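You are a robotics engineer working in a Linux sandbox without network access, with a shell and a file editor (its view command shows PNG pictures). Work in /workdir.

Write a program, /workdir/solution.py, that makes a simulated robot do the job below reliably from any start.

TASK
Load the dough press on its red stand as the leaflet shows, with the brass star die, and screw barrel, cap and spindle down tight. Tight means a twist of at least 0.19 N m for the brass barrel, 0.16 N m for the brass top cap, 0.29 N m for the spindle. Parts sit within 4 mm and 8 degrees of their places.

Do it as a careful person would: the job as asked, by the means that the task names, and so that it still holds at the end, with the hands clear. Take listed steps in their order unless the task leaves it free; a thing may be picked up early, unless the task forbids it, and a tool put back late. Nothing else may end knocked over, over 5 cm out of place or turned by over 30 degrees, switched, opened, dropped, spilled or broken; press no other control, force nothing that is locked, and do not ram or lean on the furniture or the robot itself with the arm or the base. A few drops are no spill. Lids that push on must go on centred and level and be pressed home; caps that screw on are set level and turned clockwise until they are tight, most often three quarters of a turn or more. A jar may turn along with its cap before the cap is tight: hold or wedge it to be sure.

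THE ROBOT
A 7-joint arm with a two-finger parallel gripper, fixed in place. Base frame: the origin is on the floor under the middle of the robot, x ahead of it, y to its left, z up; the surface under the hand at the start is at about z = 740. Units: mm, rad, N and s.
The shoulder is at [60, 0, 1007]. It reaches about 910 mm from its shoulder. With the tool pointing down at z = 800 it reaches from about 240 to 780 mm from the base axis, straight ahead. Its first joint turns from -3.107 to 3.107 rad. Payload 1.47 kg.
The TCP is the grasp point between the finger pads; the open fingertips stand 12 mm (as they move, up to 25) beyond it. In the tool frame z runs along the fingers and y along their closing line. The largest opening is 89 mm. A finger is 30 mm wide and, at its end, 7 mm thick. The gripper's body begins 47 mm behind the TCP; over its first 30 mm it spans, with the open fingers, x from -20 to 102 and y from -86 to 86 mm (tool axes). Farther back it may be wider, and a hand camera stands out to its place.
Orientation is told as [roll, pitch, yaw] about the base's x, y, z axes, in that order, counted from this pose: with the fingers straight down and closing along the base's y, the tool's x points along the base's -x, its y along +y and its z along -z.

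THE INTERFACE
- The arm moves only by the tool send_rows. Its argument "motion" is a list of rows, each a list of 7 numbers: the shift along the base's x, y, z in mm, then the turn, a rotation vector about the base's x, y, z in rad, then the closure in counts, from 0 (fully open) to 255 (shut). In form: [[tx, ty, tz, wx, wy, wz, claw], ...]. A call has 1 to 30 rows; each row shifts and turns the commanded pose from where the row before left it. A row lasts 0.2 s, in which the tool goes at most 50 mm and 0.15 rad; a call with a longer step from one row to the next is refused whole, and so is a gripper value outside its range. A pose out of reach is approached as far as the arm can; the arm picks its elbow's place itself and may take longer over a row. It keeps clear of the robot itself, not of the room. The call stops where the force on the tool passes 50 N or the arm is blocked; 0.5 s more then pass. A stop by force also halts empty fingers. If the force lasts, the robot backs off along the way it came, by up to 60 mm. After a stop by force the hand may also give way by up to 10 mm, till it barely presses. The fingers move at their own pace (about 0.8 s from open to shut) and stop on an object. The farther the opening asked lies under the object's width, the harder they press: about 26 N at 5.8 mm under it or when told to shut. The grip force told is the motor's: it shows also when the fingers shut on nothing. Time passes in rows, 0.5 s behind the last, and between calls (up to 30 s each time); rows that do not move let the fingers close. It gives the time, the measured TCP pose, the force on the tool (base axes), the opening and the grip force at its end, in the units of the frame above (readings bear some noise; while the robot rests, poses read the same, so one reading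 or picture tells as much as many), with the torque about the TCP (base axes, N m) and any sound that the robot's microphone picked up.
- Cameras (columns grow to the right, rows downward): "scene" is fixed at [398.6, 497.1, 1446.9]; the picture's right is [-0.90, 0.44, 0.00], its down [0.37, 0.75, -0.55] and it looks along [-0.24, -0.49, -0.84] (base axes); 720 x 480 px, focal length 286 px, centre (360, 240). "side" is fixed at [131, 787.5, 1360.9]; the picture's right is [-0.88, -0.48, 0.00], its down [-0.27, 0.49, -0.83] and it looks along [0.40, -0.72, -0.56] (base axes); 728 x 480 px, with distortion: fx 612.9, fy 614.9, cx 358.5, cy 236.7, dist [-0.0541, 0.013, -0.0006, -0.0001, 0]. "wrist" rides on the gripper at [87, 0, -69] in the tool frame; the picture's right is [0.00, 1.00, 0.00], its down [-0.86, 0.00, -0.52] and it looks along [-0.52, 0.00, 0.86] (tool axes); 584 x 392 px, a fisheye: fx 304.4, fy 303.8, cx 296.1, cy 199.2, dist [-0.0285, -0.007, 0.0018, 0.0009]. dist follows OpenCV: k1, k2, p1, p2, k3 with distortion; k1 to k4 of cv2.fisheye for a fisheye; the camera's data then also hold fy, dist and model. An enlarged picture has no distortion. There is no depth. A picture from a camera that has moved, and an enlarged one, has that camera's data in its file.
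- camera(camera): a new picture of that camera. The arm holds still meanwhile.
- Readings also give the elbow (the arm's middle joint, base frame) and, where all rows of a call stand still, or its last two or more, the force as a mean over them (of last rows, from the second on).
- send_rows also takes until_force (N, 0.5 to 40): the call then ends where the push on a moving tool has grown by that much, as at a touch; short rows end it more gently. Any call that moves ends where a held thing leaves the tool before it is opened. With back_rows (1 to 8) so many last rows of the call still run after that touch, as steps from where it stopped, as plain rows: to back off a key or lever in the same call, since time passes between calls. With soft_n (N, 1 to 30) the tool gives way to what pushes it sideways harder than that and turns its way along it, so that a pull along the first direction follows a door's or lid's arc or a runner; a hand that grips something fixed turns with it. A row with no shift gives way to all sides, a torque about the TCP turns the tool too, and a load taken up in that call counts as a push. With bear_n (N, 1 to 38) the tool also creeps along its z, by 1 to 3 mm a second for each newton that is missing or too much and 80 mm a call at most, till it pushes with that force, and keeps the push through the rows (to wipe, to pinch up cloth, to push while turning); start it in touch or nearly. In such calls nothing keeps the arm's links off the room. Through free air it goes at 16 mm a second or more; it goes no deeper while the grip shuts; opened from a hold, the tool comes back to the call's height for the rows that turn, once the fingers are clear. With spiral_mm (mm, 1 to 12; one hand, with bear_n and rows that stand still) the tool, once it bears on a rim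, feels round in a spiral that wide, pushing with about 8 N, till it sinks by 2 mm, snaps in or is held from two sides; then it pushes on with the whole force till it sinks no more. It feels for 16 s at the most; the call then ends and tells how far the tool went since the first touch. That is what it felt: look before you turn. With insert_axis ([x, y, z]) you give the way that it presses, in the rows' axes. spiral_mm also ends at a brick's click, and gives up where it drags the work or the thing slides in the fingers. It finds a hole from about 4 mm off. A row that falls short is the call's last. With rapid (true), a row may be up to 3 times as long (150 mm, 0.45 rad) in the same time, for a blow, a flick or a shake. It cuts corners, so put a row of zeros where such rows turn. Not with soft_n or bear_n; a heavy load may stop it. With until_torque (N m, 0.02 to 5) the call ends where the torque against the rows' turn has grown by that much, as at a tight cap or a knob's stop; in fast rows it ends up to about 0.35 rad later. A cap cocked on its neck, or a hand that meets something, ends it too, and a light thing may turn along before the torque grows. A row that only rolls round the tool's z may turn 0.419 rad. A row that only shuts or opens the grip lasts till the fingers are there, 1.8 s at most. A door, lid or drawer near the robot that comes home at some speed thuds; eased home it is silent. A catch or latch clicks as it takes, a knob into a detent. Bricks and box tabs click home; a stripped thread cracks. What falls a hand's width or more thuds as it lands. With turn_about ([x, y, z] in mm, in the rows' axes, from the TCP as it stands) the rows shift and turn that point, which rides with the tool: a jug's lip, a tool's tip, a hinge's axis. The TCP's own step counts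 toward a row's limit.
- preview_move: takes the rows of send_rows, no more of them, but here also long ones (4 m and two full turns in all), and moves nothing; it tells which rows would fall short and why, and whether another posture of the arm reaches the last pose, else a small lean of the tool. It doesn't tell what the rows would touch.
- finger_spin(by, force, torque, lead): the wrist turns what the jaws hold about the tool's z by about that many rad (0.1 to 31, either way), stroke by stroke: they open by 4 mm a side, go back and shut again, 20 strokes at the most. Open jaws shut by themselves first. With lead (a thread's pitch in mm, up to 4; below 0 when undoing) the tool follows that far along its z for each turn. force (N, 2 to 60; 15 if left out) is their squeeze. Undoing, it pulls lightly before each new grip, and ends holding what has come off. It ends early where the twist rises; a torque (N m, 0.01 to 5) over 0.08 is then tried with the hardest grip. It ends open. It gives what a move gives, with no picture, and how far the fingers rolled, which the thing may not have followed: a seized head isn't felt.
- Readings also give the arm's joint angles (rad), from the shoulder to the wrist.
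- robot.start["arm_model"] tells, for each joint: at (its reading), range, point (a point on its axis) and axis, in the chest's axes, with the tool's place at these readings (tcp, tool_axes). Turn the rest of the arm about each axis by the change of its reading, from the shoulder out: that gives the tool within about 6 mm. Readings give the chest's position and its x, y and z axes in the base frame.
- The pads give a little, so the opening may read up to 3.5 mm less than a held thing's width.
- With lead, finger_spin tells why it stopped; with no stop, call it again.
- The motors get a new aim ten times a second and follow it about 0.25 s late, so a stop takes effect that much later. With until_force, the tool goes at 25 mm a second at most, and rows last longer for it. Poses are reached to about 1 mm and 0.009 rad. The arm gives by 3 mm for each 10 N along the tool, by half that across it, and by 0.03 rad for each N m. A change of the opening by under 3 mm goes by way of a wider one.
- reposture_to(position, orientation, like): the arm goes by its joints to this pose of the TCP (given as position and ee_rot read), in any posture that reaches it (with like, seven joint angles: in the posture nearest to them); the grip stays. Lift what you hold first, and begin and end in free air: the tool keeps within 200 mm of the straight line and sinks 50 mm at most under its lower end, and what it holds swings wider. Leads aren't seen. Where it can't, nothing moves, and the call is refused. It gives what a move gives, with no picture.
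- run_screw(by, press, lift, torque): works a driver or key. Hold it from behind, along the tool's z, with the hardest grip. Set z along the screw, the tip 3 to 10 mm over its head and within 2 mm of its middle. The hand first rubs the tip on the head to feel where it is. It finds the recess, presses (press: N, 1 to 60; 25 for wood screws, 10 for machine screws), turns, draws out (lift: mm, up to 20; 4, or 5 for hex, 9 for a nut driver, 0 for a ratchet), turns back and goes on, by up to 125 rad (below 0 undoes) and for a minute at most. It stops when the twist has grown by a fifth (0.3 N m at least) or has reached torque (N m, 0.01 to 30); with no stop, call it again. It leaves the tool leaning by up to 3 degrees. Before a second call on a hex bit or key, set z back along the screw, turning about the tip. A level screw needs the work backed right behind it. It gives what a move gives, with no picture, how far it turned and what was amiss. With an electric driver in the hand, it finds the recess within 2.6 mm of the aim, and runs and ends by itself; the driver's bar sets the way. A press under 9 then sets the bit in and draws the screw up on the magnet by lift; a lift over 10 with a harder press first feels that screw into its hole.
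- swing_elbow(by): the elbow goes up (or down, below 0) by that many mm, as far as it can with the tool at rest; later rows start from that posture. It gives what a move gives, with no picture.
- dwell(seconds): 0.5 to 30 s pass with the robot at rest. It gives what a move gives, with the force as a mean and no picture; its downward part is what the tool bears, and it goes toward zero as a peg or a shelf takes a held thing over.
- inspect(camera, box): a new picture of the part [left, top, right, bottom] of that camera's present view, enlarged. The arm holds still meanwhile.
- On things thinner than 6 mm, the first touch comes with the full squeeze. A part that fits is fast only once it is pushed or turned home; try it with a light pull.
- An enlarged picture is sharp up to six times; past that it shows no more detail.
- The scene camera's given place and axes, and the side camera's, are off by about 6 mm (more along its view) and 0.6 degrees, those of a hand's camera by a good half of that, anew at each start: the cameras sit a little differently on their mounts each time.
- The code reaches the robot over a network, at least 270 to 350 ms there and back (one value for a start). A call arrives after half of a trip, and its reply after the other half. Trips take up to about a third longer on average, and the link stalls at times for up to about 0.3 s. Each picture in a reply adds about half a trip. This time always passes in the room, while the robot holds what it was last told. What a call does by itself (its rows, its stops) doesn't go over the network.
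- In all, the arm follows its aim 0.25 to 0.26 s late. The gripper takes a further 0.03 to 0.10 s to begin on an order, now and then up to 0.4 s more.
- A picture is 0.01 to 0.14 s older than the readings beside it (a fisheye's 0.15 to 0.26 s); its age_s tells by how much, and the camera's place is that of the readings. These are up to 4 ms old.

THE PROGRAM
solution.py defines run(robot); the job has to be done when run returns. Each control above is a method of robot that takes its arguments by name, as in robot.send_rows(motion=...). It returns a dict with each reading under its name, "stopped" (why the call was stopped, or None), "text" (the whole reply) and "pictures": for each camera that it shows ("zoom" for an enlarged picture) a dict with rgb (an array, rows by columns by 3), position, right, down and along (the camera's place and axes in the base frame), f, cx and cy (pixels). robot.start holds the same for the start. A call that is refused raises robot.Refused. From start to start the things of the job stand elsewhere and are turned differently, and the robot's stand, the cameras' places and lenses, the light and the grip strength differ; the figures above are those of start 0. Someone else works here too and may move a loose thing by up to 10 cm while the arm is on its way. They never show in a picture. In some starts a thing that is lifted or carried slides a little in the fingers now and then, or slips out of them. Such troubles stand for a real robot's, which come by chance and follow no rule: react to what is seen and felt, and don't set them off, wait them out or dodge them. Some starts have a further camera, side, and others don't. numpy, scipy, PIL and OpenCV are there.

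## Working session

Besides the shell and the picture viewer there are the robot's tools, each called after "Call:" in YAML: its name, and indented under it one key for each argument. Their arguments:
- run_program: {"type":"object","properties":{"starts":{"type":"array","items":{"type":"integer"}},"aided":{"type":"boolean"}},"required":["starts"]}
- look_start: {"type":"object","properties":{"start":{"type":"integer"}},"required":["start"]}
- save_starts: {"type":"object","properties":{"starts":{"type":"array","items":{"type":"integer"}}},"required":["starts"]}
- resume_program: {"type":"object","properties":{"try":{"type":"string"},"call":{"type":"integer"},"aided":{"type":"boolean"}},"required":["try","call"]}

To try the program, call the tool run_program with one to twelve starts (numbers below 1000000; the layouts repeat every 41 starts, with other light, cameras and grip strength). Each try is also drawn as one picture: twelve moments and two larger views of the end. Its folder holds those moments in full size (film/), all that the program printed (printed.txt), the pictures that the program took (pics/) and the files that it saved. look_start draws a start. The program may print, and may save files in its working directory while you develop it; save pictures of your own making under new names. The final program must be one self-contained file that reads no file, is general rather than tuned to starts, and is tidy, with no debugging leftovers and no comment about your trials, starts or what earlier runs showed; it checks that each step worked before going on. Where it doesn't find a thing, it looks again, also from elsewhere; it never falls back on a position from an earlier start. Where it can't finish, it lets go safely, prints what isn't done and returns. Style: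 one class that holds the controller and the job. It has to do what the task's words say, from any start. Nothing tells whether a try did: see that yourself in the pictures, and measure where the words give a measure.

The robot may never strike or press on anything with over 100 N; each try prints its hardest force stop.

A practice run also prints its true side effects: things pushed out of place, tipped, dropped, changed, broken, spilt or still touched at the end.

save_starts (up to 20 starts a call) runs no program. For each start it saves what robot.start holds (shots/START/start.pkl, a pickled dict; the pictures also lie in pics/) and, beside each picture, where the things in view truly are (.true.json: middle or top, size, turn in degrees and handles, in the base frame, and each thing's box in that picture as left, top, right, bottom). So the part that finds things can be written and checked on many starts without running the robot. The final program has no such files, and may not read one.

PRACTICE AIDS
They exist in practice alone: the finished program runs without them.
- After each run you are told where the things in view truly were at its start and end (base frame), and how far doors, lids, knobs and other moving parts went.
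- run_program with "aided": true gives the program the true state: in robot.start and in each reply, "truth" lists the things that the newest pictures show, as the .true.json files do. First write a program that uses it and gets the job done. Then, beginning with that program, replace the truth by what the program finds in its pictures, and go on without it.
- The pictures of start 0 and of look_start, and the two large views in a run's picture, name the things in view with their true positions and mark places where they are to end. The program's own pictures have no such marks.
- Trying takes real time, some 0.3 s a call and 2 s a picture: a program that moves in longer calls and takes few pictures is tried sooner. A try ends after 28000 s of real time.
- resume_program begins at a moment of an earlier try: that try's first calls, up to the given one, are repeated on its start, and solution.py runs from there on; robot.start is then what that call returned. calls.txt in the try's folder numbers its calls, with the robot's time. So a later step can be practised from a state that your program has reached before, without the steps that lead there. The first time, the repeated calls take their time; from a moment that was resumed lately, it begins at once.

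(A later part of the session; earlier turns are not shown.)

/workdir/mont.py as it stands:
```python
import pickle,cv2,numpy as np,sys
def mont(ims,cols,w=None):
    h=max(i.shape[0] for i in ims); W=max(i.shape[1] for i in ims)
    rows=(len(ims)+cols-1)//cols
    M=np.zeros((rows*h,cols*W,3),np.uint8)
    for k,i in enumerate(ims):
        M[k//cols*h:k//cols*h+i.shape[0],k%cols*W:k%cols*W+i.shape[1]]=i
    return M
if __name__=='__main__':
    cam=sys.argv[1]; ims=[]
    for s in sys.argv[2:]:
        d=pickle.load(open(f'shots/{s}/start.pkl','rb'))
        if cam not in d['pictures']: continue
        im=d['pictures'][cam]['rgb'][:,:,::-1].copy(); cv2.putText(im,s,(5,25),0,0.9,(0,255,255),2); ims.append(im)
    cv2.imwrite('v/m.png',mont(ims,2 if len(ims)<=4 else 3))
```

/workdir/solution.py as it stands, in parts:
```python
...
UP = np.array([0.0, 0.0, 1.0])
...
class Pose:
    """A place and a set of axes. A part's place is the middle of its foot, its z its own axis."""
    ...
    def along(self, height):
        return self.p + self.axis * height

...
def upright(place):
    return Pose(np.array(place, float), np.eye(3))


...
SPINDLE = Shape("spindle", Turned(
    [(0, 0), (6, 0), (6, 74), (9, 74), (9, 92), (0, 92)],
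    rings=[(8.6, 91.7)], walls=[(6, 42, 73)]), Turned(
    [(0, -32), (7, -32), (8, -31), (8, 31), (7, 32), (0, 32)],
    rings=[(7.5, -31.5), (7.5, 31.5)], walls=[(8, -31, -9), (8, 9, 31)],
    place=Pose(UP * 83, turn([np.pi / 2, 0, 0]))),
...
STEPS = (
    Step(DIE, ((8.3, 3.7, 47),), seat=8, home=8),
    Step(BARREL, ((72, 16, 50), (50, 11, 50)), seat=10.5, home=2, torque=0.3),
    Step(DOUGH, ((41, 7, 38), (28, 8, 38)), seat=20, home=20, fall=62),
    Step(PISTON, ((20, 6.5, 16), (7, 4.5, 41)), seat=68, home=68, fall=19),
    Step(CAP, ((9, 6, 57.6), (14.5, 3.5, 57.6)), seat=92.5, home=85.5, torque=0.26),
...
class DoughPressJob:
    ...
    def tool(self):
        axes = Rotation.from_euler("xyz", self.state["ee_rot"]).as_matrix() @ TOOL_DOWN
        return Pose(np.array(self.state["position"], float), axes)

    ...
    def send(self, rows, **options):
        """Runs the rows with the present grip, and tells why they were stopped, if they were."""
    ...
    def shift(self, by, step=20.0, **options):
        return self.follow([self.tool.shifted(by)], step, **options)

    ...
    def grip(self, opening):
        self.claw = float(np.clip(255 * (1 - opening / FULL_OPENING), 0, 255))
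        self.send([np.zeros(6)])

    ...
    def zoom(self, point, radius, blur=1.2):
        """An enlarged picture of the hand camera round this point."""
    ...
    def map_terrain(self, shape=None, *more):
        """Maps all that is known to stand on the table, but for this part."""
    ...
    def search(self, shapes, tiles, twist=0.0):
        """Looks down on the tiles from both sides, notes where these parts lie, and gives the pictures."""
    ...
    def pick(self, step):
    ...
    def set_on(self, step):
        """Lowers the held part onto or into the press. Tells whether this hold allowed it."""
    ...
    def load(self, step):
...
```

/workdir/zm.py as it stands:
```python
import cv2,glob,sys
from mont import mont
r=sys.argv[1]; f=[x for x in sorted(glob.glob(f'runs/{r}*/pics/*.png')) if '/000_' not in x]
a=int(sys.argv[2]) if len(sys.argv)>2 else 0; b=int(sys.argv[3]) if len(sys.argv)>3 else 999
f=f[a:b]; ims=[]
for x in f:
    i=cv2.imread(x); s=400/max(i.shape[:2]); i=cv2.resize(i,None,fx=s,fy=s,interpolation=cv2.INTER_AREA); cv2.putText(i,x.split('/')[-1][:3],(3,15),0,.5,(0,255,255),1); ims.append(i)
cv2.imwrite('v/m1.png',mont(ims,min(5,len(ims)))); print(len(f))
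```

Call:
run_program:
  starts: [3]
  aided: true

```text
start 3: the program ran to its end; ended at 724 s after 241 calls; force stops 0; side effects: dp spindle is still touched; picture: runs/016_start3/film.png
truly, at the start (base frame, mm): brass star die middle [451.0, 17.0, 746.0], turned -151.0 degrees; dough roll middle [476.0, -180.0, 764.0], turned 84.0 degrees; white piston middle [782.0, 110.0, 753.0], turned 7.0 degrees; brass barrel middle [457.0, 117.0, 787.0], turned -69.0 degrees; brass top cap middle [759.0, -174.0, 752.0], turned -27.0 degrees; spindle middle [690.0, -55.0, 796.0], turned -90.0 degrees
truly, at the end (base frame, mm): brass star die middle [619.0, 120.0, 816.0], turned -161.0 degrees; dough roll middle [621.0, 119.0, 846.0], turned 71.0 degrees; white piston middle [620.0, 120.0, 883.0], turned -5.0 degrees; brass barrel middle [620.0, 120.0, 851.0], turned -126.0 degrees; brass top cap middle [620.0, 120.0, 898.0], turned -27.0 degrees; spindle middle [620.0, 120.0, 954.0], turned -101.0 degrees; die board middle [645.0, 285.0, 745.0], turned -90.0 degrees; spindle board middle [645.0, -55.0, 765.0], turned -90.0 degrees; steel ribbon die middle [595.0, 327.0, 755.0], turned -90.0 degrees; press leaflet middle [939.0, 23.0, 873.0], turned -84.0 degrees; orange laddu middle [590.0, 440.0, 763.0], turned -176.0 degrees; cup of fried rings middle [663.0, 440.0, 760.0], turned -35.0 degrees; cup of fried coils middle [736.0, 440.0, 760.0], turned 106.0 degrees; steel saucer middle [615.0, -225.0, 746.0], turned 90.0 degrees
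t2/0] sup 0.91 col 1.00
grasp hold 0.72 lean 0.15 open 23 via None crowd 0.3 risk 0.76 [630.71   1.03  -0.85]
pregrasp [0.5 -0.5 -0.7 t2/0] 0.89 [0.7 0.3 0.6 t2/0] 0.90
gripped 15.7 [ 1.22 -0.68 -0.77] [0.3, 0.8, -1.3] [ 2.86 -1.47 -1.8   0.77 -1.28  1.35 -0.48]
held 0.72 0.87 0.87 0.85 [-0.06  0.46  0.63] 4.9 [-0.0 -0.5 0.2 t5/2]
set on short -1.1 [ 0.52 -0.06 82.03] None [-0.4, 0.2, 0.4] 15.7
sits white piston [ 0.55 -0.69 66.13] tilt 1.9 sup 0.97 [0.2 -0.0 -1.4 t2/0]
examine brass top cap [0.0 0.2 1.0 t1/0] [0.0 -0.0 0.8 t1/0] sup 0.82 col 0.99
grasp hold 0.52 lean 0.17 open 71.6 via None crowd 0.3 risk 0.34 [602.32   0.82   0.11]
pregrasp [0.3 -0.2 1.8 t1/0] 0.88 [-0.0 0.0 0.9 t1/0] 0.83
gripped 57.2 [ 1.08 -0.39 -0.39] [0.6, -0.2, 0.4] [ 2.32 -1.44 -1.82  1.07 -1.43  1.28  0.58]
held 0.84 0.87 0.87 0.85 [ 0.85  0.02 -0.32] 0.3 [0.2 0.2 0.9 t1/0]
set on short 0.8 [-0.68  0.16 93.28] stopped in row 10: the force on the tool changed by as much as was asked; the commanded pose now lies on the row's line, as far along as the tool got [0.0, 0.9, 1.6] 56.7
spin {'stopped': None, 't': 643.7, 'position': [619.2, 119.4, 911.5], 'ee_rot': [-0.005, -0.005, 0.857], 'wrist_force': [0.1, -0.1, 0.3], 'mean force': [-0.16, 0.3, 0.12], 'wrist_torque': [-0.03, -0.01, 0.01], 'opening': 72.4, 'grip_force': 0.1, 'joint angles': [2.538, -0.623, -2.11, 1.677, -0.578, 1.169, 2.862], 'fingers rolled': 18.151, 'strokes': 7}
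spin {'stopped': 'the twist at the wrist rose to the torque asked for', 't': 664.8, 'position': [619.0, 119.8, 911.8], 'ee_rot': [0.0, 0.007, -2.882], 'wrist_force': [-0.1, -1.1, 0.3], 'mean force': [0.05, 0.05, 0.1], 'wrist_torque': [-0.02, 0.0, 0.01], 'opening': 72.4, 'grip_force': 0.1, 'joint angles': [2.386, -0.929, -1.751, 1.639, -0.932, 1.381, 0.503], 'fingers rolled': 0.367, 'strokes': 2}
sits brass top cap [ 0.18  0.08 83.34] tilt 0.2 sup 0.80 [0.3 0.5 0.3 t0/0]
examine spindle [0.1 -0.3 0.6 t0/0] [-0.4 0.9 -0.5 t1/0] sup 0.80 col 0.73
grasp hold 0.00 lean 0.02 open 78 via None crowd 0.0 risk 0.00 [566.77   1.05  -0.1 ]
pregrasp [-1.5 0.7 -1.0 t1/0] 0.83 [-0.4 0.8 0.1 t1/0] 0.78
gripped 64.0 [ 0.32 -0.85 -0.48] [-0.6, -0.3, 0.1] [ 2.32 -1.15 -1.87  1.35 -1.07  1.41  0.41]
held 0.84 0.87 0.89 0.88 [-0.92  0.85  0.9 ] 0.0 [-1.3 0.8 0.1 t0/1]
set on short -1.1 [ -0.83   0.23 104.92] stopped in row 11: the force on the tool changed by as much as was asked; the commanded pose now lies on the row's line, as far along as the tool got [-2.6, 2.0, -4.4] 64.0
```

```bash
cd /workdir && head -c 4200 runs/016_start3/printed.txt; echo; tail -n 62 runs/016_start3/calls.txt | cut -c1-150 | head -40
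```

```text
neck [620.02 120.41 802.49] 0.9987673759460449 [-0.03 -1.09 -2.46  0.   -0.   -0.01]
examine brass star die [-0.3 0.2 0.8 t3/0] [-0.2 0.4 0.6 t0/0] sup 0.99 col 0.99
grasp hold 0.00 lean 0.00 open 61 via None crowd 0.0 risk 0.23 [314.3    0.45  -0.83]
pregrasp [0.3 0.6 1.3 t0/0] 1.00 [-0.0 0.3 0.8 t0/0] 1.00
gripped 46.8 [-0.97  0.12  0.89] [-0.4, -0.4, 0.5] [ 2.05 -0.33 -2.07  2.52 -0.57  0.54 -0.42]
held 0.98 0.93 0.95 0.82 [ 0.52 -1.07 -0.27] 0.0 [0.5 0.3 1.2 t0/0]
set on short 0.8 [-0.27  0.38  8.83] stopped in row 12: the force on the tool changed by as much as was asked; the commanded pose now lies on the row's line, as far along as the tool got [0.3, 0.2, 0.4] 46.8
sits brass star die [-0.07  0.06  7.94] tilt 0.3 sup 0.95 [-0.0 0.5 0.4 t0/0]
examine brass barrel [1.0 -0.5 1.7 t1/0] [0.7 0.2 0.1 t0/0] sup 0.74 col 0.97
grasp hold 0.00 lean 0.00 open 64 via None crowd 0.0 risk 0.00 [343.18   0.64  -0.05]
pregrasp [-0.1 -0.1 -0.4 t0/0] 0.79 [0.7 0.1 0.1 t0/0] 0.76
gripped 49.5 [ 0.21  0.76 -0.84] [1.1, -0.6, 0.2] [ 2.51 -0.12 -2.23  2.43 -0.17  0.64  0.07]
held 0.64 0.70 0.76 0.67 [-8.75 -0.38  4.23] 0.9 [-7.1 -1.2 -4.0 t1/0]
held 0.74 0.74 0.52 0.56 [-0.18 -0.36  0.62] 0.0 [-7.7 -0.0 -5.0 t0/1]
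set on short 4.1 [ 1.05 -0.43 14.6 ] stopped in row 12: the force on the tool changed by as much as was asked; the commanded pose now lies on the row's line, as far along as the tool got [-0.1, 0.5, -4.5] 49.5
the brass barrel doesn't go down into its place; trying again
held 0.62 0.70 0.41 0.60 [-0.45 -0.34  0.1 ] 0.7 [-7.7 -4.6 -5.0 t0/1]
examine brass barrel [-6.3 -3.9 -1.5 t0/0] [0.5 -0.1 -0.1 t0/0] sup 0.75 col 0.98
grasp hold 0.00 lean 0.00 open 64 via None crowd 0.0 risk 0.00 [403.09   0.7    0.05]
pregrasp [0.8 -0.1 0.1 t0/0] 0.73 [0.6 -0.1 -0.0 t0/0] 0.76
gripped 49.6 [2.43 0.61 0.22] [-1.5, -0.4, 0.4] [ 2.68 -0.49 -2.07  2.17 -0.61  0.82  0.47]
held 0.67 0.61 0.66 0.63 [-0.15  0.8   0.62] 0.1 [0.3 0.0 -0.9 t0/0]
set on short -0.3 [-0.28 -0.17 10.25] stopped in row 13: the force on the tool changed by as much as was asked; the commanded pose now lies on the row's line, as far along as the tool got [0.5, -0.5, -6.1] 49.6
spin {'stopped': None, 't': 358.4, 'position': [620.0, 121.1, 885.0], 'ee_rot': [0.0, -0.012, 0.862], 'wrist_force': [0.7, 0.0, 0.2], 'mean force': [0.18, -0.26, -0.06], 'wrist_torque': [-0.03, 0.01, -0.03], 'opening': 74.0, 'grip_force': 0.2, 'joint angles': [2.557, -0.649, -2.149, 1.71, -0.595, 1.107, 2.866], 'fingers rolled': 17.802, 'strokes': 7}
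spin {'stopped': 'the twist at the wrist rose to the torque asked for', 't': 382.8, 'position': [619.8, 120.1, 884.4], 'ee_rot': [-0.004, 0.006, 3.084], 'wrist_force': [0.9, -0.4, 0.7], 'mean force': [0.1, 0.08, -0.16], 'wrist_torque': [-0.02, 0.01, 0.0], 'opening': 74.3, 'grip_force': 0.0, 'joint angles': [2.403, -0.913, -1.829, 1.674, -0.918, 1.297, 0.815], 'fingers rolled': 1.623, 'strokes': 3}
sits brass barrel [ 0.72 -0.17  0.69] tilt 0.5 sup 0.76 [0.4 0.4 -0.8 t0/0]
examine dough roll [0.7 0.5 2.7 t0/0] [0.5 0.6 1.5 t0/0] sup 0.68 col 1.00
grasp hold 0.00 lean 0.00 open 52 via None crowd 0.0 risk 0.00 [379.16   0.62  -0.05]
pregrasp [-1.2 1.0 -1.6 t0/0] 0.95 [0.3 0.6 1.0 t0/0] 0.69
gripped 37.3 [ 0.5  -0.2   0.22] [0.2, -0.1, 0.5] [ 1.43 -1.   -1.71  2.2  -1.15  1.14  0.71]
held 0.92 0.92 0.93 0.92 [-1.2  -0.57  1.71] 0.0 [-0.7 0.8 -1.1 t0/0]
set on short -1.7 [ 0.06 -0.33 62.  ] None [0.5, 0.2, -1.3] 37.3
sits dough roll [ 1.01  0.52 17.26] tilt 3.0 sup 0.82 [0.1 0.7 -2.3 t3/0]
examine white piston [0.4 0.2 2.2 t1/0] [0.6 0.4 0.5 t2/0] sup 0.91 col 1.00
grasp hold 0.72 lean 0.15 open 23 via None crowd 0.3 risk 0.76 [630.71   1.03  -0.85]
pregrasp [0.5 -0.5 -0.7 t2/0] 0.89 [0.7 0.3 0.6 t2/0] 0.90
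gripped 15.7 [ 1.22 -0.68 -0.77] [0.3, 0.8, -1.3] [ 2.86 -1.47 -1.8   0.77 -1.28  1.35 -0.48]
held 0.72 0.87 0.87 0.85 [-0.06  0.46  0.63] 4.9 [-0.0 -0.5 0.2 t5/2]
set on short -1.1 [ 0.52 -0.06 82.03] None [-0.4, 0.2, 0.4] 15.7
sits white piston [ 0.55 -0.69 66.13] tilt 1.9 sup 0.97 [0.2 -0.0 -1.4 t2/0]
examine brass top cap [0.0 0.2 1.0 t1/0] [0.0 -0.0 0.8 t1/0] sup 0.82 col 0.99
grasp hold 0.52 lean 0.17 open 71.6 via None crowd 0.3 risk 0.34 [602.32   0.8
180 506.4 s send_rows
181 507.6 s send_rows
182 509.5 s send_rows
183 514.2 s send_rows
184 514.5 s inspect
185 520.4 s send_rows
186 520.8 s inspect
187 524.4 s send_rows
188 524.7 s inspect
189 530.8 s send_rows
190 531.1 s inspect
191 537.0 s send_rows
192 540.8 s send_rows
193 541.1 s inspect
194 542.9 s send_rows
195 544.3 s send_rows
196 545.8 s send_rows
197 547.2 s send_rows
198 550.5 s send_rows
199 552.4 s send_rows
200 554.0 s send_rows
201 559.3 s send_rows
202 559.6 s inspect
203 562.1 s send_rows
204 563.5 s send_rows
205 565.0 s send_rows
206 566.5 s send_rows
207 569.3 s send_rows
208 570.6 s send_rows
209 572.3 s send_rows
210 575.2 s send_rows
211 576.7 s send_rows
212 578.1 s send_rows
213 581.4 s send_rows
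214 643.7 s finger_spin
215 664.8 s finger_spin
216 666.6 s send_rows
217 670.8 s send_rows
218 671.1 s inspect
219 677.3 s send_rows
```

View /workdir/runs/016_start3/film.png

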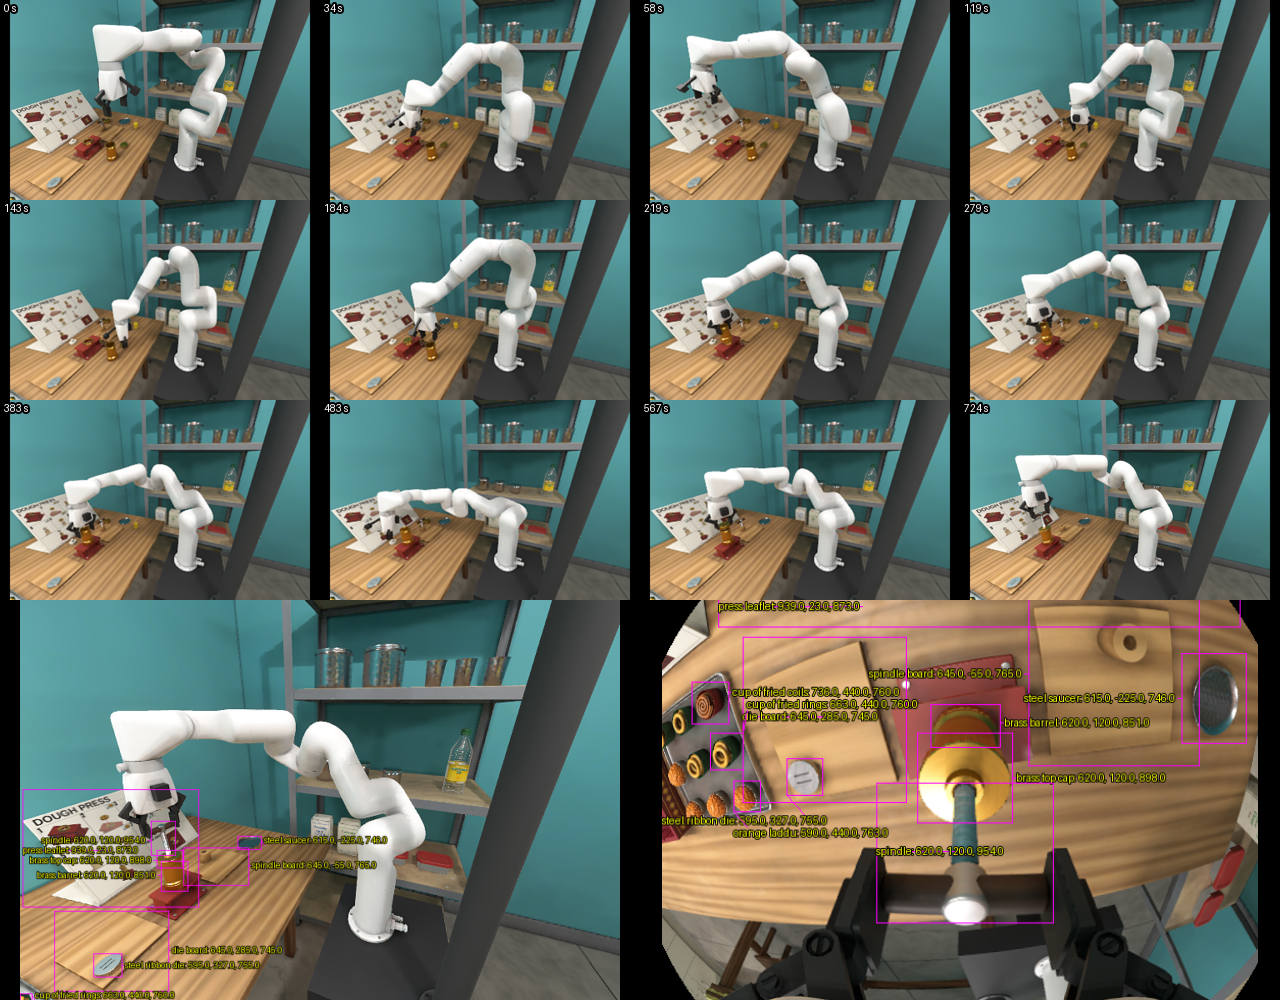

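```bash
cd /workdir && tail -n 3 runs/016_start3/calls.txt; ls runs/016_start3; cat > x_spin.py <<'E'

def run(robot):
    np.set_printoptions(suppress=True, precision=3, linewidth=200)
    j=DoughPressJob(robot); j.claw=255
    N=np.array([620.02,120.41,802.49])
    def show(tag): print(tag,j.state['position'],'j7',round(j.roll,2),'F',j.state['wrist_force'],'T',j.state['wrist_torque'],j.state['opening'],(j.state['stopped'] or '')[:50],j.state.get('sound',''))
    print([k for k in j.state])
    show('start')
    def roll(by,rate=.3,**o):
        n=int(np.ceil(abs(by)/rate)); a=by/n
        ax=j.tool.axis
        return j.send([np.r_[ax*max(a,0)*3/(2*np.pi),ax*a]]*n+[np.zeros(6)]*2,**o)
    roll(2.4-j.roll,until_torque=.15); show('first')
    for k in range(14):
        j.grip(74); z=j.tool.p[2]
        j.send([np.r_[0,0,0,j.tool.axis*-np.pi/8]]*8+[np.zeros(6)]*2); j.grip(0); show('regrip')
        s=roll(np.pi,.2,until_torque=.15); show('stroke')
        if s: break
    for k in range(8):
        roll(.03,.03); show('nudge')
        if abs(j.state['wrist_torque'][2])>.5: break
    j.grip(78); j.shift(UP*40)
    j.zoom(N+UP*110,60)
E
cat src/[a-g]_*.py x_spin.py > solution.py
```

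```text
239 719.9 s send_rows
240 721.3 s send_rows
241 724.3 s send_rows
calls.txt
film
film.png
pics
printed.txt
solution.py
state.pkl
```

Call:
resume_program:
  try: "016_start3"
  call: 241
  aided: true

```text
start 3: the program crashed; ended at 886 s after 67 calls; force stops 0; side effects: none; picture: runs/017_start3/film.png
truly, at the start (base frame, mm): brass star die middle [451.0, 17.0, 746.0], turned -151.0 degrees; dough roll middle [476.0, -180.0, 764.0], turned 84.0 degrees; white piston middle [782.0, 110.0, 753.0], turned 7.0 degrees; brass barrel middle [457.0, 117.0, 787.0], turned -69.0 degrees; brass top cap middle [759.0, -174.0, 752.0], turned -27.0 degrees; spindle middle [690.0, -55.0, 796.0], turned -90.0 degrees
truly, at the end (base frame, mm): brass star die middle [619.0, 120.0, 816.0], turned -161.0 degrees; dough roll middle [621.0, 122.0, 846.0], turned 74.0 degrees; white piston middle [620.0, 120.0, 883.0], turned -5.0 degrees; brass barrel middle [620.0, 120.0, 851.0], turned -131.0 degrees; brass top cap middle [620.0, 120.0, 898.0], turned -27.0 degrees; spindle middle [691.0, -57.0, 796.0], turned -115.0 degrees; die board middle [645.0, 285.0, 745.0], turned -90.0 degrees; spindle board middle [645.0, -55.0, 765.0], turned -90.0 degrees; steel ribbon die middle [595.0, 327.0, 755.0], turned -90.0 degrees; press leaflet middle [939.0, 23.0, 873.0], turned -84.0 degrees; orange laddu middle [590.0, 440.0, 763.0], turned -176.0 degrees; cup of fried rings middle [663.0, 440.0, 760.0], turned -35.0 degrees; cup of fried coils middle [736.0, 440.0, 760.0], turned 106.0 degrees; steel saucer middle [615.0, -225.0, 746.0], turned 90.0 degrees
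[-0.01, 0.0, -0.01] 0.0  
stroke [622.2, 117.6, 965.0] j7 2.28 F [0.2, -0.1, -0.5] T [0.01, -0.03, 0.0] 0.0  
regrip [621.8, 118.8, 965.2] j7 -0.67 F [-0.7, 0.1, -0.2] T [0.0, -0.01, 0.0] 0.0  
stroke [622.3, 118.3, 963.7] j7 2.29 F [0.4, 0.8, -0.2] T [-0.01, -0.01, 0.02] 0.0  
regrip [622.5, 117.9, 964.1] j7 -0.68 F [0.7, 1.0, 0.2] T [0.03, -0.03, -0.02] 0.2  
stroke [623.1, 118.0, 962.4] j7 2.3 F [0.2, -0.4, -0.3] T [0.03, 0.03, -0.04] 0.2  
regrip [622.6, 117.4, 962.0] j7 -0.67 F [-0.3, 0.0, 0.4] T [0.0, 0.01, 0.04] 0.0  
stroke [622.2, 118.9, 960.7] j7 2.3 F [-0.6, -0.5, -0.8] T [0.0, -0.01, 0.01] 0.0  
regrip [622.3, 117.8, 960.7] j7 -0.67 F [0.1, 0.8, 0.1] T [0.01, 0.02, -0.01] 0.0  
stroke [622.4, 117.4, 958.4] j7 2.3 F [0.4, 1.0, -0.5] T [0.0, -0.01, -0.01] 0.0  
regrip [622.5, 117.9, 958.3] j7 -0.66 F [0.3, 0.2, -0.1] T [-0.01, -0.01, -0.03] 0.1  
stroke [622.4, 118.1, 957.4] j7 2.31 F [0.5, 0.7, -0.1] T [-0.01, -0.01, 0.01] 0.1  
regrip [622.1, 118.1, 957.4] j7 -0.66 F [0.2, -1.2, -1.0] T [0.02, -0.02, -0.02] 0.0  
stroke [622.6, 118.0, 955.1] j7 2.31 F [0.5, -0.3, -0.7] T [0.0, 0.02, -0.02] 0.0  
regrip [622.5, 118.2, 955.9] j7 -0.65 F [0.2, -0.4, 0.3] T [-0.03, 0.01, 0.01] 0.0  
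stroke [623.3, 118.1, 954.1] j7 2.32 F [-0.1, -0.1, -0.6] T [-0.01, 0.02, 0.0] 0.0  
nudge [623.4, 118.0, 955.1] j7 2.34 F [-0.2, 0.5, -0.1] T [0.03, 0.02, -0.02] 0.0  
nudge [621.9, 117.5, 955.1] j7 2.37 F [-0.6, 0.0, 0.4] T [0.0, 0.02, 0.01] 0.0  
nudge [622.9, 117.6, 953.9] j7 2.4 F [-1.0, 0.3, 0.2] T [-0.01, -0.04, -0.02] 0.0  
nudge [622.8, 117.7, 953.8] j7 2.43 F [-0.6, -0.7, 0.9] T [-0.01, -0.01, -0.01] 0.0  
nudge [622.1, 117.7, 954.2] j7 2.46 F [-0.1, 0.4, 0.6] T [-0.02, -0.01, 0.03] 0.0  
nudge [622.1, 117.8, 954.1] j7 2.48 F [-0.1, -0.5, -0.2] T [0.01, 0.0, 0.01] 0.0  
nudge [622.1, 117.8, 954.1] j7 2.51 F [-0.1, -1.9, 0.5] T [0.0, -0.03, -0.01] 0.0  
nudge [622.5, 116.6, 954.3] j7 2.53 F [0.2, 0.4, 0.2] T [-0.01, -0.05, -0.02] 0.0  
Traceback (most recent call last):
  File "solution.py", line 1365, in run
    j.zoom(N+UP*110,60)
    ~~~~~~^^^^^^^^^^^^^
  File "solution.py", line 971, in zoom
    lens = Lens({**self.robot.start["pictures"]["wrist"], "position": camera.p,
                   ~~~~~~~~~~~~~~~~~~~~~~~~~~~~^^^^^^^^^
KeyError: 'wrist'
```

```bash
cd /workdir && head -n 6 runs/017_start3/printed.txt | cut -c1-400; wc -l src/*; sed -n '228,250p' runs/017_start3/calls.txt; sed -n '228,241p' runs/016_start3/calls.txt
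```

```text
['stopped', 'text', 't', 'position', 'ee_rot', 'wrist_force', 'mean force', 'wrist_torque', 'opening', 'grip_force', 'joint angles', 'elbow', "joints allow a turn about the tool's z of", 'chest position', 'chest axes', 'truth', 'pictures', 'arm_model']
start [622.9, 117.2, 976.3] j7 0.33 F [0.0, 0.6, -0.3] T [-0.01, -0.02, 0.0] 0.0  
first [622.6, 118.2, 976.7] j7 2.27 F [-1.1, -0.2, 0.2] T [0.02, 0.01, -0.05] 0.0  
regrip [622.3, 118.4, 975.8] j7 -0.69 F [0.1, -0.2, 0.1] T [0.01, -0.01, 0.01] 0.0  
stroke [622.5, 118.1, 974.6] j7 2.27 F [-0.6, 0.7, 0.0] T [0.0, -0.04, 0.0] 0.0  
regrip [623.1, 117.0, 974.9] j7 -0.69 F [-0.8, 0.7, 0.4] T [0.0, 0.01, -0.02] 0.0  
  117 src/a_geom.py
  125 src/b_shapes.py
  197 src/c_view.py
  171 src/d_find.py
  109 src/e_hand.py
  161 src/f_plan.py
  462 src/g_job.py
 1342 total
228 689.6 s send_rows
229 691.1 s send_rows
230 692.5 s send_rows
231 694.0 s send_rows
232 697.1 s send_rows
233 699.2 s send_rows
234 700.6 s send_rows
235 704.4 s send_rows
236 704.7 s inspect
237 707.1 s send_rows
238 708.5 s send_rows
239 709.8 s send_rows
240 711.2 s send_rows
241 714.5 s send_rows
242 717.1 s send_rows
243 719.1 s send_rows
244 721.9 s send_rows
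245 723.8 s send_rows
246 728.2 s send_rows
247 730.1 s send_rows
248 733.0 s send_rows
249 734.9 s send_rows
250 739.4 s send_rows
228 698.5 s send_rows
229 699.9 s send_rows
230 701.4 s send_rows
231 702.9 s send_rows
232 705.9 s send_rows
233 708.0 s send_rows
234 710.6 s send_rows
235 714.3 s send_rows
236 714.7 s inspect
237 717.0 s send_rows
238 718.5 s send_rows
239 719.9 s send_rows
240 721.3 s send_rows
241 724.3 s send_rows
```

View /workdir/runs/017_start3/film.png

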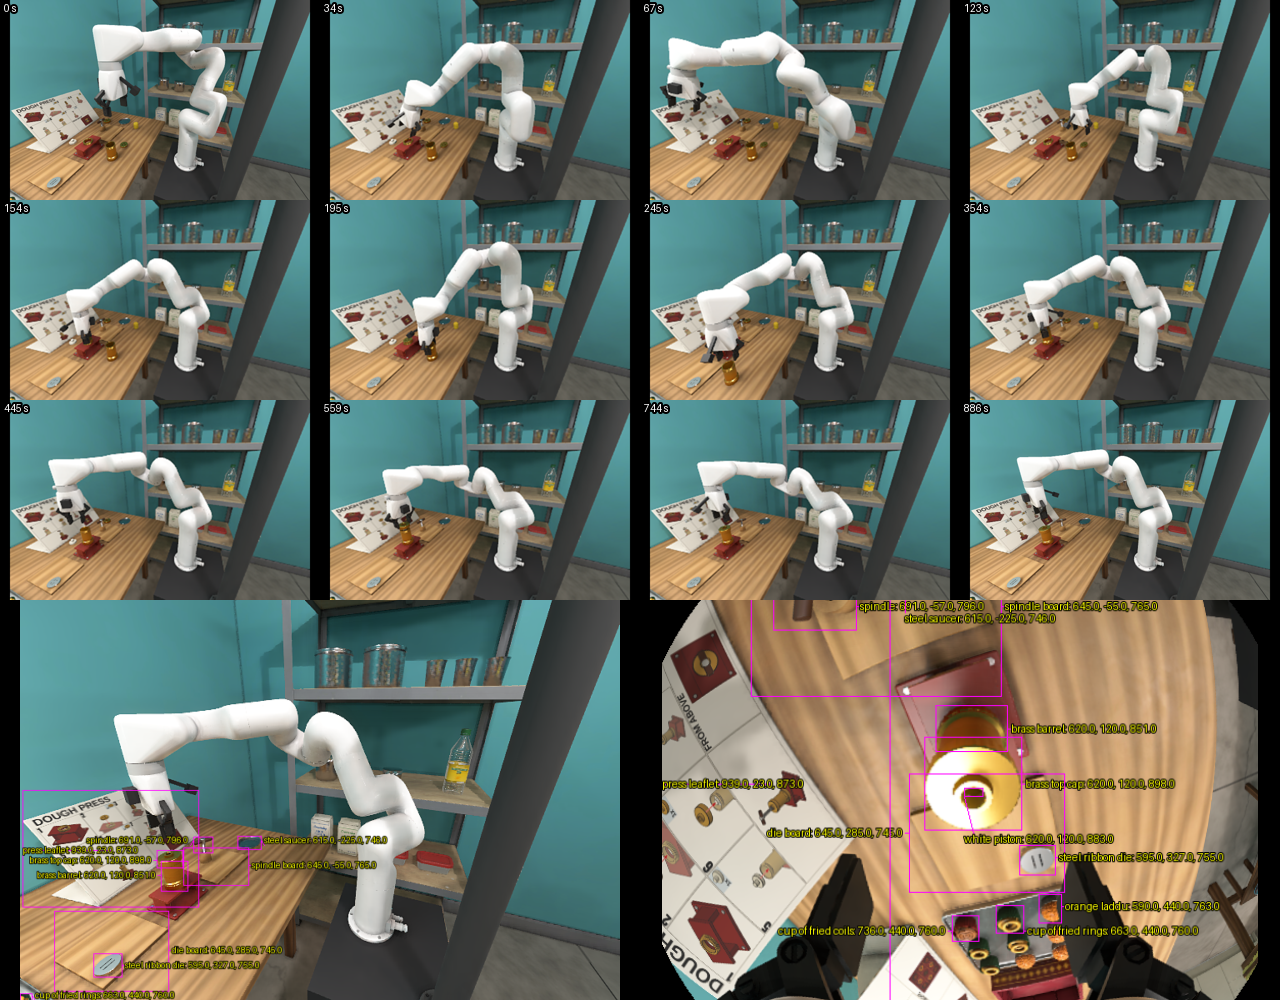

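```bash
cd /workdir && cp runs/016_start3/state.pkl state3.pkl && cat > x_spin.py <<'E'

def run(robot):
    import pickle
    np.set_printoptions(suppress=True, precision=3, linewidth=200)
    robot.start['pictures']={'wrist':robot.camera(camera='wrist')['pictures']['wrist']}
    j=DoughPressJob(robot); j.grip(80)
    j.mount[:]=[-0.03,-1.09,-2.46,0,0,0]; j.mount[:],p,R=MOUNT
    j.stand=Pose(np.array(p),np.array(R)); N=j.stand.p
    j.shift(UP*50)
    def show(tag): print(tag,j.state['position'],'j7',round(j.roll,2),'F',j.state['wrist_force'],'T',j.state['wrist_torque'],j.state['opening'],(j.state['stopped'] or '')[:50],j.state.get('sound',''))
    print(j.state["joints allow a turn about the tool's z of"],j.state['joint angles'],j.state['elbow'])
    j.state=robot.swing_elbow(by=300); print(j.state["joints allow a turn about the tool's z of"],j.state['joint angles'],j.state['elbow'],j.state['text'][:200],j.state['t'])
    for st in STEPS[:5]: j.loaded[st.shape]=upright(j.stand.along(st.home))
    j.map_terrain(); j.rough=np.zeros((801,801),np.float32); j.search([SPINDLE],[np.array([690.,-55,740])])
    print(j.state['joint angles'],j.state['elbow'])
    j.pick(STEPS[5]); j.set_on(STEPS[5])
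    print(j.state['joint angles'],j.state['elbow'])
    show('start')
    def roll(by,rate=.3,**o):
        n=int(np.ceil(abs(by)/rate)); a=by/n
        ax=-UP
        return j.send([np.r_[ax*max(a,0)*3/(2*np.pi),ax*a]]*n+[np.zeros(6)]*2,**o)
    roll(2.4-j.roll,until_torque=.15); show('first')
    for k in range(14):
        j.grip(74); z=j.tool.p[2]
        j.send([np.r_[0,0,0,UP*np.pi/8]]*8+[np.zeros(6)]*2); j.grip(0); show('regrip')
        if j.state['opening']<55: break
        s=roll(np.pi,.2,until_torque=.15); show('stroke')
        if s: break
    for k in range(8):
        roll(.03,.03); show('nudge')
        if abs(j.state['wrist_torque'][2])>.5: break
    j.grip(78); j.shift(UP*40)
    j.zoom(N+UP*110,60)
E
python - <<'E' >> x_spin.py
import pickle
print('MOUNT=',[a.tolist() for a in pickle.load(open('/workdir/state3.pkl','rb'))])
E
cat src/[a-g]_*.py x_spin.py > solution.py
```

```text
(no output)
```

Call:
resume_program:
  try: "016_start3"
  call: 241
  aided: true

```text
start 3: the program crashed; ended at 721 s after 4 calls; force stops 0; side effects: none; picture: runs/018_start3/film.png
truly, at the start (base frame, mm): brass star die middle [451.0, 17.0, 746.0], turned -151.0 degrees; dough roll middle [476.0, -180.0, 764.0], turned 84.0 degrees; white piston middle [782.0, 110.0, 753.0], turned 7.0 degrees; brass barrel middle [457.0, 117.0, 787.0], turned -69.0 degrees; brass top cap middle [759.0, -174.0, 752.0], turned -27.0 degrees; spindle middle [690.0, -55.0, 796.0], turned -90.0 degrees
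truly, at the end (base frame, mm): white piston middle [620.0, 120.0, 883.0], turned -5.0 degrees; brass barrel middle [620.0, 120.0, 851.0], turned -131.0 degrees; brass top cap middle [620.0, 120.0, 898.0], turned -27.0 degrees; spindle middle [691.0, -57.0, 796.0], turned -115.0 degrees; die board middle [645.0, 285.0, 745.0], turned -90.0 degrees; spindle board middle [645.0, -55.0, 765.0], turned -90.0 degrees; steel ribbon die middle [595.0, 327.0, 755.0], turned -90.0 degrees; press leaflet middle [939.0, 23.0, 873.0], turned -84.0 degrees; orange laddu middle [590.0, 440.0, 763.0], turned -176.0 degrees; cup of fried rings middle [663.0, 440.0, 760.0], turned -35.0 degrees; cup of fried coils middle [736.0, 440.0, 760.0], turned 106.0 degrees; steel saucer middle [615.0, -225.0, 746.0], turned 90.0 degrees
[2.967, -3.491] [2.471, -0.878, -1.625, 1.351, -0.881, 1.677, 0.291] [269.7, -98.4, 1193.8]
Traceback (most recent call last):
  File "solution.py", line 1354, in run
    j.state=robot.swing_elbow(by=300); print(j.state["joints allow a turn about the tool's z of"],j.state['joint angles'],j.state['elbow'],j.state['text'][:200],j.state['t'])
                                             ~~~~~~~^^^^^^^^^^^^^^^^^^^^^^^^^^^^^^^^^^^^^^^^^^^^^
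KeyError: "joints allow a turn about the tool's z of"
```

```bash
cd /workdir && sed -i 's/print(j.state\["joints allow a turn about the tool.s z of"\],j.state\[.joint angles.\],j.state\[.elbow.\],j.state\[.text.\]\[:200\]/print(j.state["joint angles"],j.state["elbow"],j.state["text"][:200]/' x_spin.py && cat src/[a-g]_*.py x_spin.py > solution.py && grep -n swing_elbow x_spin.py
```

```text
12:    j.state=robot.swing_elbow(by=300); print(j.state["joint angles"],j.state["elbow"],j.state["text"][:200],j.state['t'])
```

Call:
resume_program:
  try: "016_start3"
  call: 241
  aided: true

```text
start 3: the program ran to its end; ended at 815 s after 46 calls; force stops 0; side effects: none; picture: runs/019_start3/film.png
truly, at the start (base frame, mm): brass star die middle [451.0, 17.0, 746.0], turned -151.0 degrees; dough roll middle [476.0, -180.0, 764.0], turned 84.0 degrees; white piston middle [782.0, 110.0, 753.0], turned 7.0 degrees; brass barrel middle [457.0, 117.0, 787.0], turned -69.0 degrees; brass top cap middle [759.0, -174.0, 752.0], turned -27.0 degrees; spindle middle [690.0, -55.0, 796.0], turned -90.0 degrees
truly, at the end (base frame, mm): white piston middle [620.0, 120.0, 883.0], turned -5.0 degrees; brass barrel middle [620.0, 120.0, 851.0], turned -131.0 degrees; brass top cap middle [620.0, 120.0, 898.0], turned -27.0 degrees; spindle middle [862.0, 373.0, 748.0], turned -144.0 degrees; die board middle [645.0, 285.0, 745.0], turned -90.0 degrees; spindle board middle [645.0, -55.0, 765.0], turned -90.0 degrees; steel ribbon die middle [595.0, 327.0, 755.0], turned -90.0 degrees; press leaflet middle [939.0, 23.0, 873.0], turned -84.0 degrees; orange laddu middle [590.0, 440.0, 763.0], turned -176.0 degrees; cup of fried rings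 middle [663.0, 440.0, 760.0], turned -35.0 degrees; cup of fried coils middle [736.0, 440.0, 760.0], turned 106.0 degrees
[2.967, -3.491] [2.47, -0.878, -1.625, 1.353, -0.881, 1.677, 0.29] [269.7, -98.4, 1193.8]
[2.752, -0.456, -2.346, 1.403, -0.323, 1.426, -0.002] [225.7, -27.1, 1256.4] t: 720.5
position: [623.0, 117.0, 1026.9]
ee_rot: [0.0, -0.009, -2.735]
wrist_force: [-0.2, 0.4, -0.9]
wrist_torque: [-0.01, -0.05, 0.01]
opening: 80.2
grip_force: 0.1
joint angles: [2.752, -0.456, -2 720.5
[2.478, -0.443, -2.494, 1.236, -0.262, 1.443, 1.599] [208.0, -74.7, 1256.2]
examine spindle [1.4 -0.3 -0.2 t6/5] [0.3 -0.5 -0.1 t5/5] sup 0.76 col 0.69
grasp hold 0.00 lean 0.09 open 78 via None crowd 0.0 risk 0.00 [572.186   1.081   0.247]
pregrasp [-0.4 0.1 -0.5 t5/5] 0.74 [0.3 -0.5 0.3 t5/5] 0.77
gripped 63.8 [ 0.243 -0.245 -0.74 ] [0.3, 0.3, 2.0] [ 2.452 -0.909 -2.279  1.356 -0.604  1.19   0.623]
held 0.82 0.88 0.84 0.84 [-8.318 -0.359  0.833] 4.5 [-4.1 1.5 -0.5 t5/0]
held 0.90 0.90 0.96 0.96 [-0.228  0.016  0.221] 0.0 [-4.4 2.7 -1.4 t0/4]
set on short 0.8 [ -0.422   1.045 106.781] stopped in row 12: the force on the tool changed by as much as was asked; the commanded pose now lies on the row's line, as far along as the tool got [0.9, -0.1, 0.5] 63.8
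[2.585, -0.478, -2.124, 1.55, -0.492, 1.316, 1.044] [217.6, -46.2, 1253.1]
start [621.0, 121.0, 1003.2] j7 1.04 F [0.9, -0.1, 0.5] T [0.02, -0.02, 0.01] 63.8 stopped in row 12: the force on the tool changed b 
first [620.8, 120.5, 1003.0] j7 2.35 F [0.1, 0.1, 2.5] T [0.02, -0.04, 0.0] 63.8  
regrip [621.1, 121.2, 1002.7] j7 -0.61 F [0.5, 0.0, 1.3] T [0.01, 0.03, -0.01] 0.2  
nudge [621.0, 121.3, 1002.8] j7 -0.58 F [0.6, -0.3, 0.0] T [0.01, 0.0, 0.01] 0.2  
nudge [621.7, 121.8, 1003.8] j7 -0.55 F [0.3, 0.6, -0.5] T [0.01, 0.04, 0.01] 0.2  
nudge [620.9, 121.6, 1002.6] j7 -0.52 F [0.7, 1.0, 0.2] T [0.03, -0.03, -0.02] 0.2  
nudge [621.5, 120.7, 1002.7] j7 -0.49 F [-0.3, 0.0, -0.2] T [-0.04, -0.01, 0.01] 0.2  
nudge [621.3, 120.5, 1001.8] j7 -0.47 F [-0.3, 0.7, 0.5] T [0.01, 0.01, 0.03] 0.2  
nudge [621.2, 121.6, 1003.0] j7 -0.43 F [-0.6, 0.2, -0.1] T [-0.02, 0.04, -0.02] 0.2  
nudge [621.4, 120.5, 1002.9] j7 -0.41 F [0.2, -0.6, -0.5] T [0.0, 0.0, -0.01] 0.2  
nudge [620.9, 120.7, 1002.7] j7 -0.38 F [0.3, 0.4, 0.0] T [-0.01, -0.01, 0.0] 0.2
```

```bash
cd /workdir && ls runs/016_start3/pics | grep png | tr '\n' ' '; ls runs/019_start3/pics | grep png | tr '\n' ' '; python zm.py 016 19 44
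```

```text
000_scene.png 000_side.png 000_wrist.png 005_zoom.png 008_zoom.png 010_zoom.png 013_zoom.png 015_zoom.png 018_zoom.png 020_zoom.png 023_zoom.png 025_zoom.png 028_zoom.png 030_zoom.png 033_zoom.png 035_zoom.png 038_zoom.png 040_zoom.png 043_zoom.png 045_zoom.png 048_zoom.png 050_zoom.png 053_zoom.png 055_zoom.png 059_zoom.png 070_zoom.png 079_zoom.png 081_zoom.png 084_zoom.png 086_zoom.png 090_zoom.png 101_zoom.png 103_zoom.png 112_zoom.png 122_zoom.png 125_zoom.png 128_zoom.png 138_zoom.png 158_zoom.png 160_zoom.png 162_zoom.png 165_zoom.png 168_zoom.png 178_zoom.png 187_zoom.png 190_zoom.png 192_zoom.png 194_zoom.png 197_zoom.png 207_zoom.png 217_zoom.png 219_zoom.png 221_zoom.png 223_zoom.png 227_zoom.png 236_zoom.png 254_zoom.png 256_zoom.png 259_zoom.png 261_zoom.png 264_zoom.png 273_zoom.png 283_wrist.png 288_zoom.png 290_zoom.png 292_zoom.png 295_zoom.png 298_zoom.png 307_zoom.png 309_zoom.png 330_zoom.png 25
```

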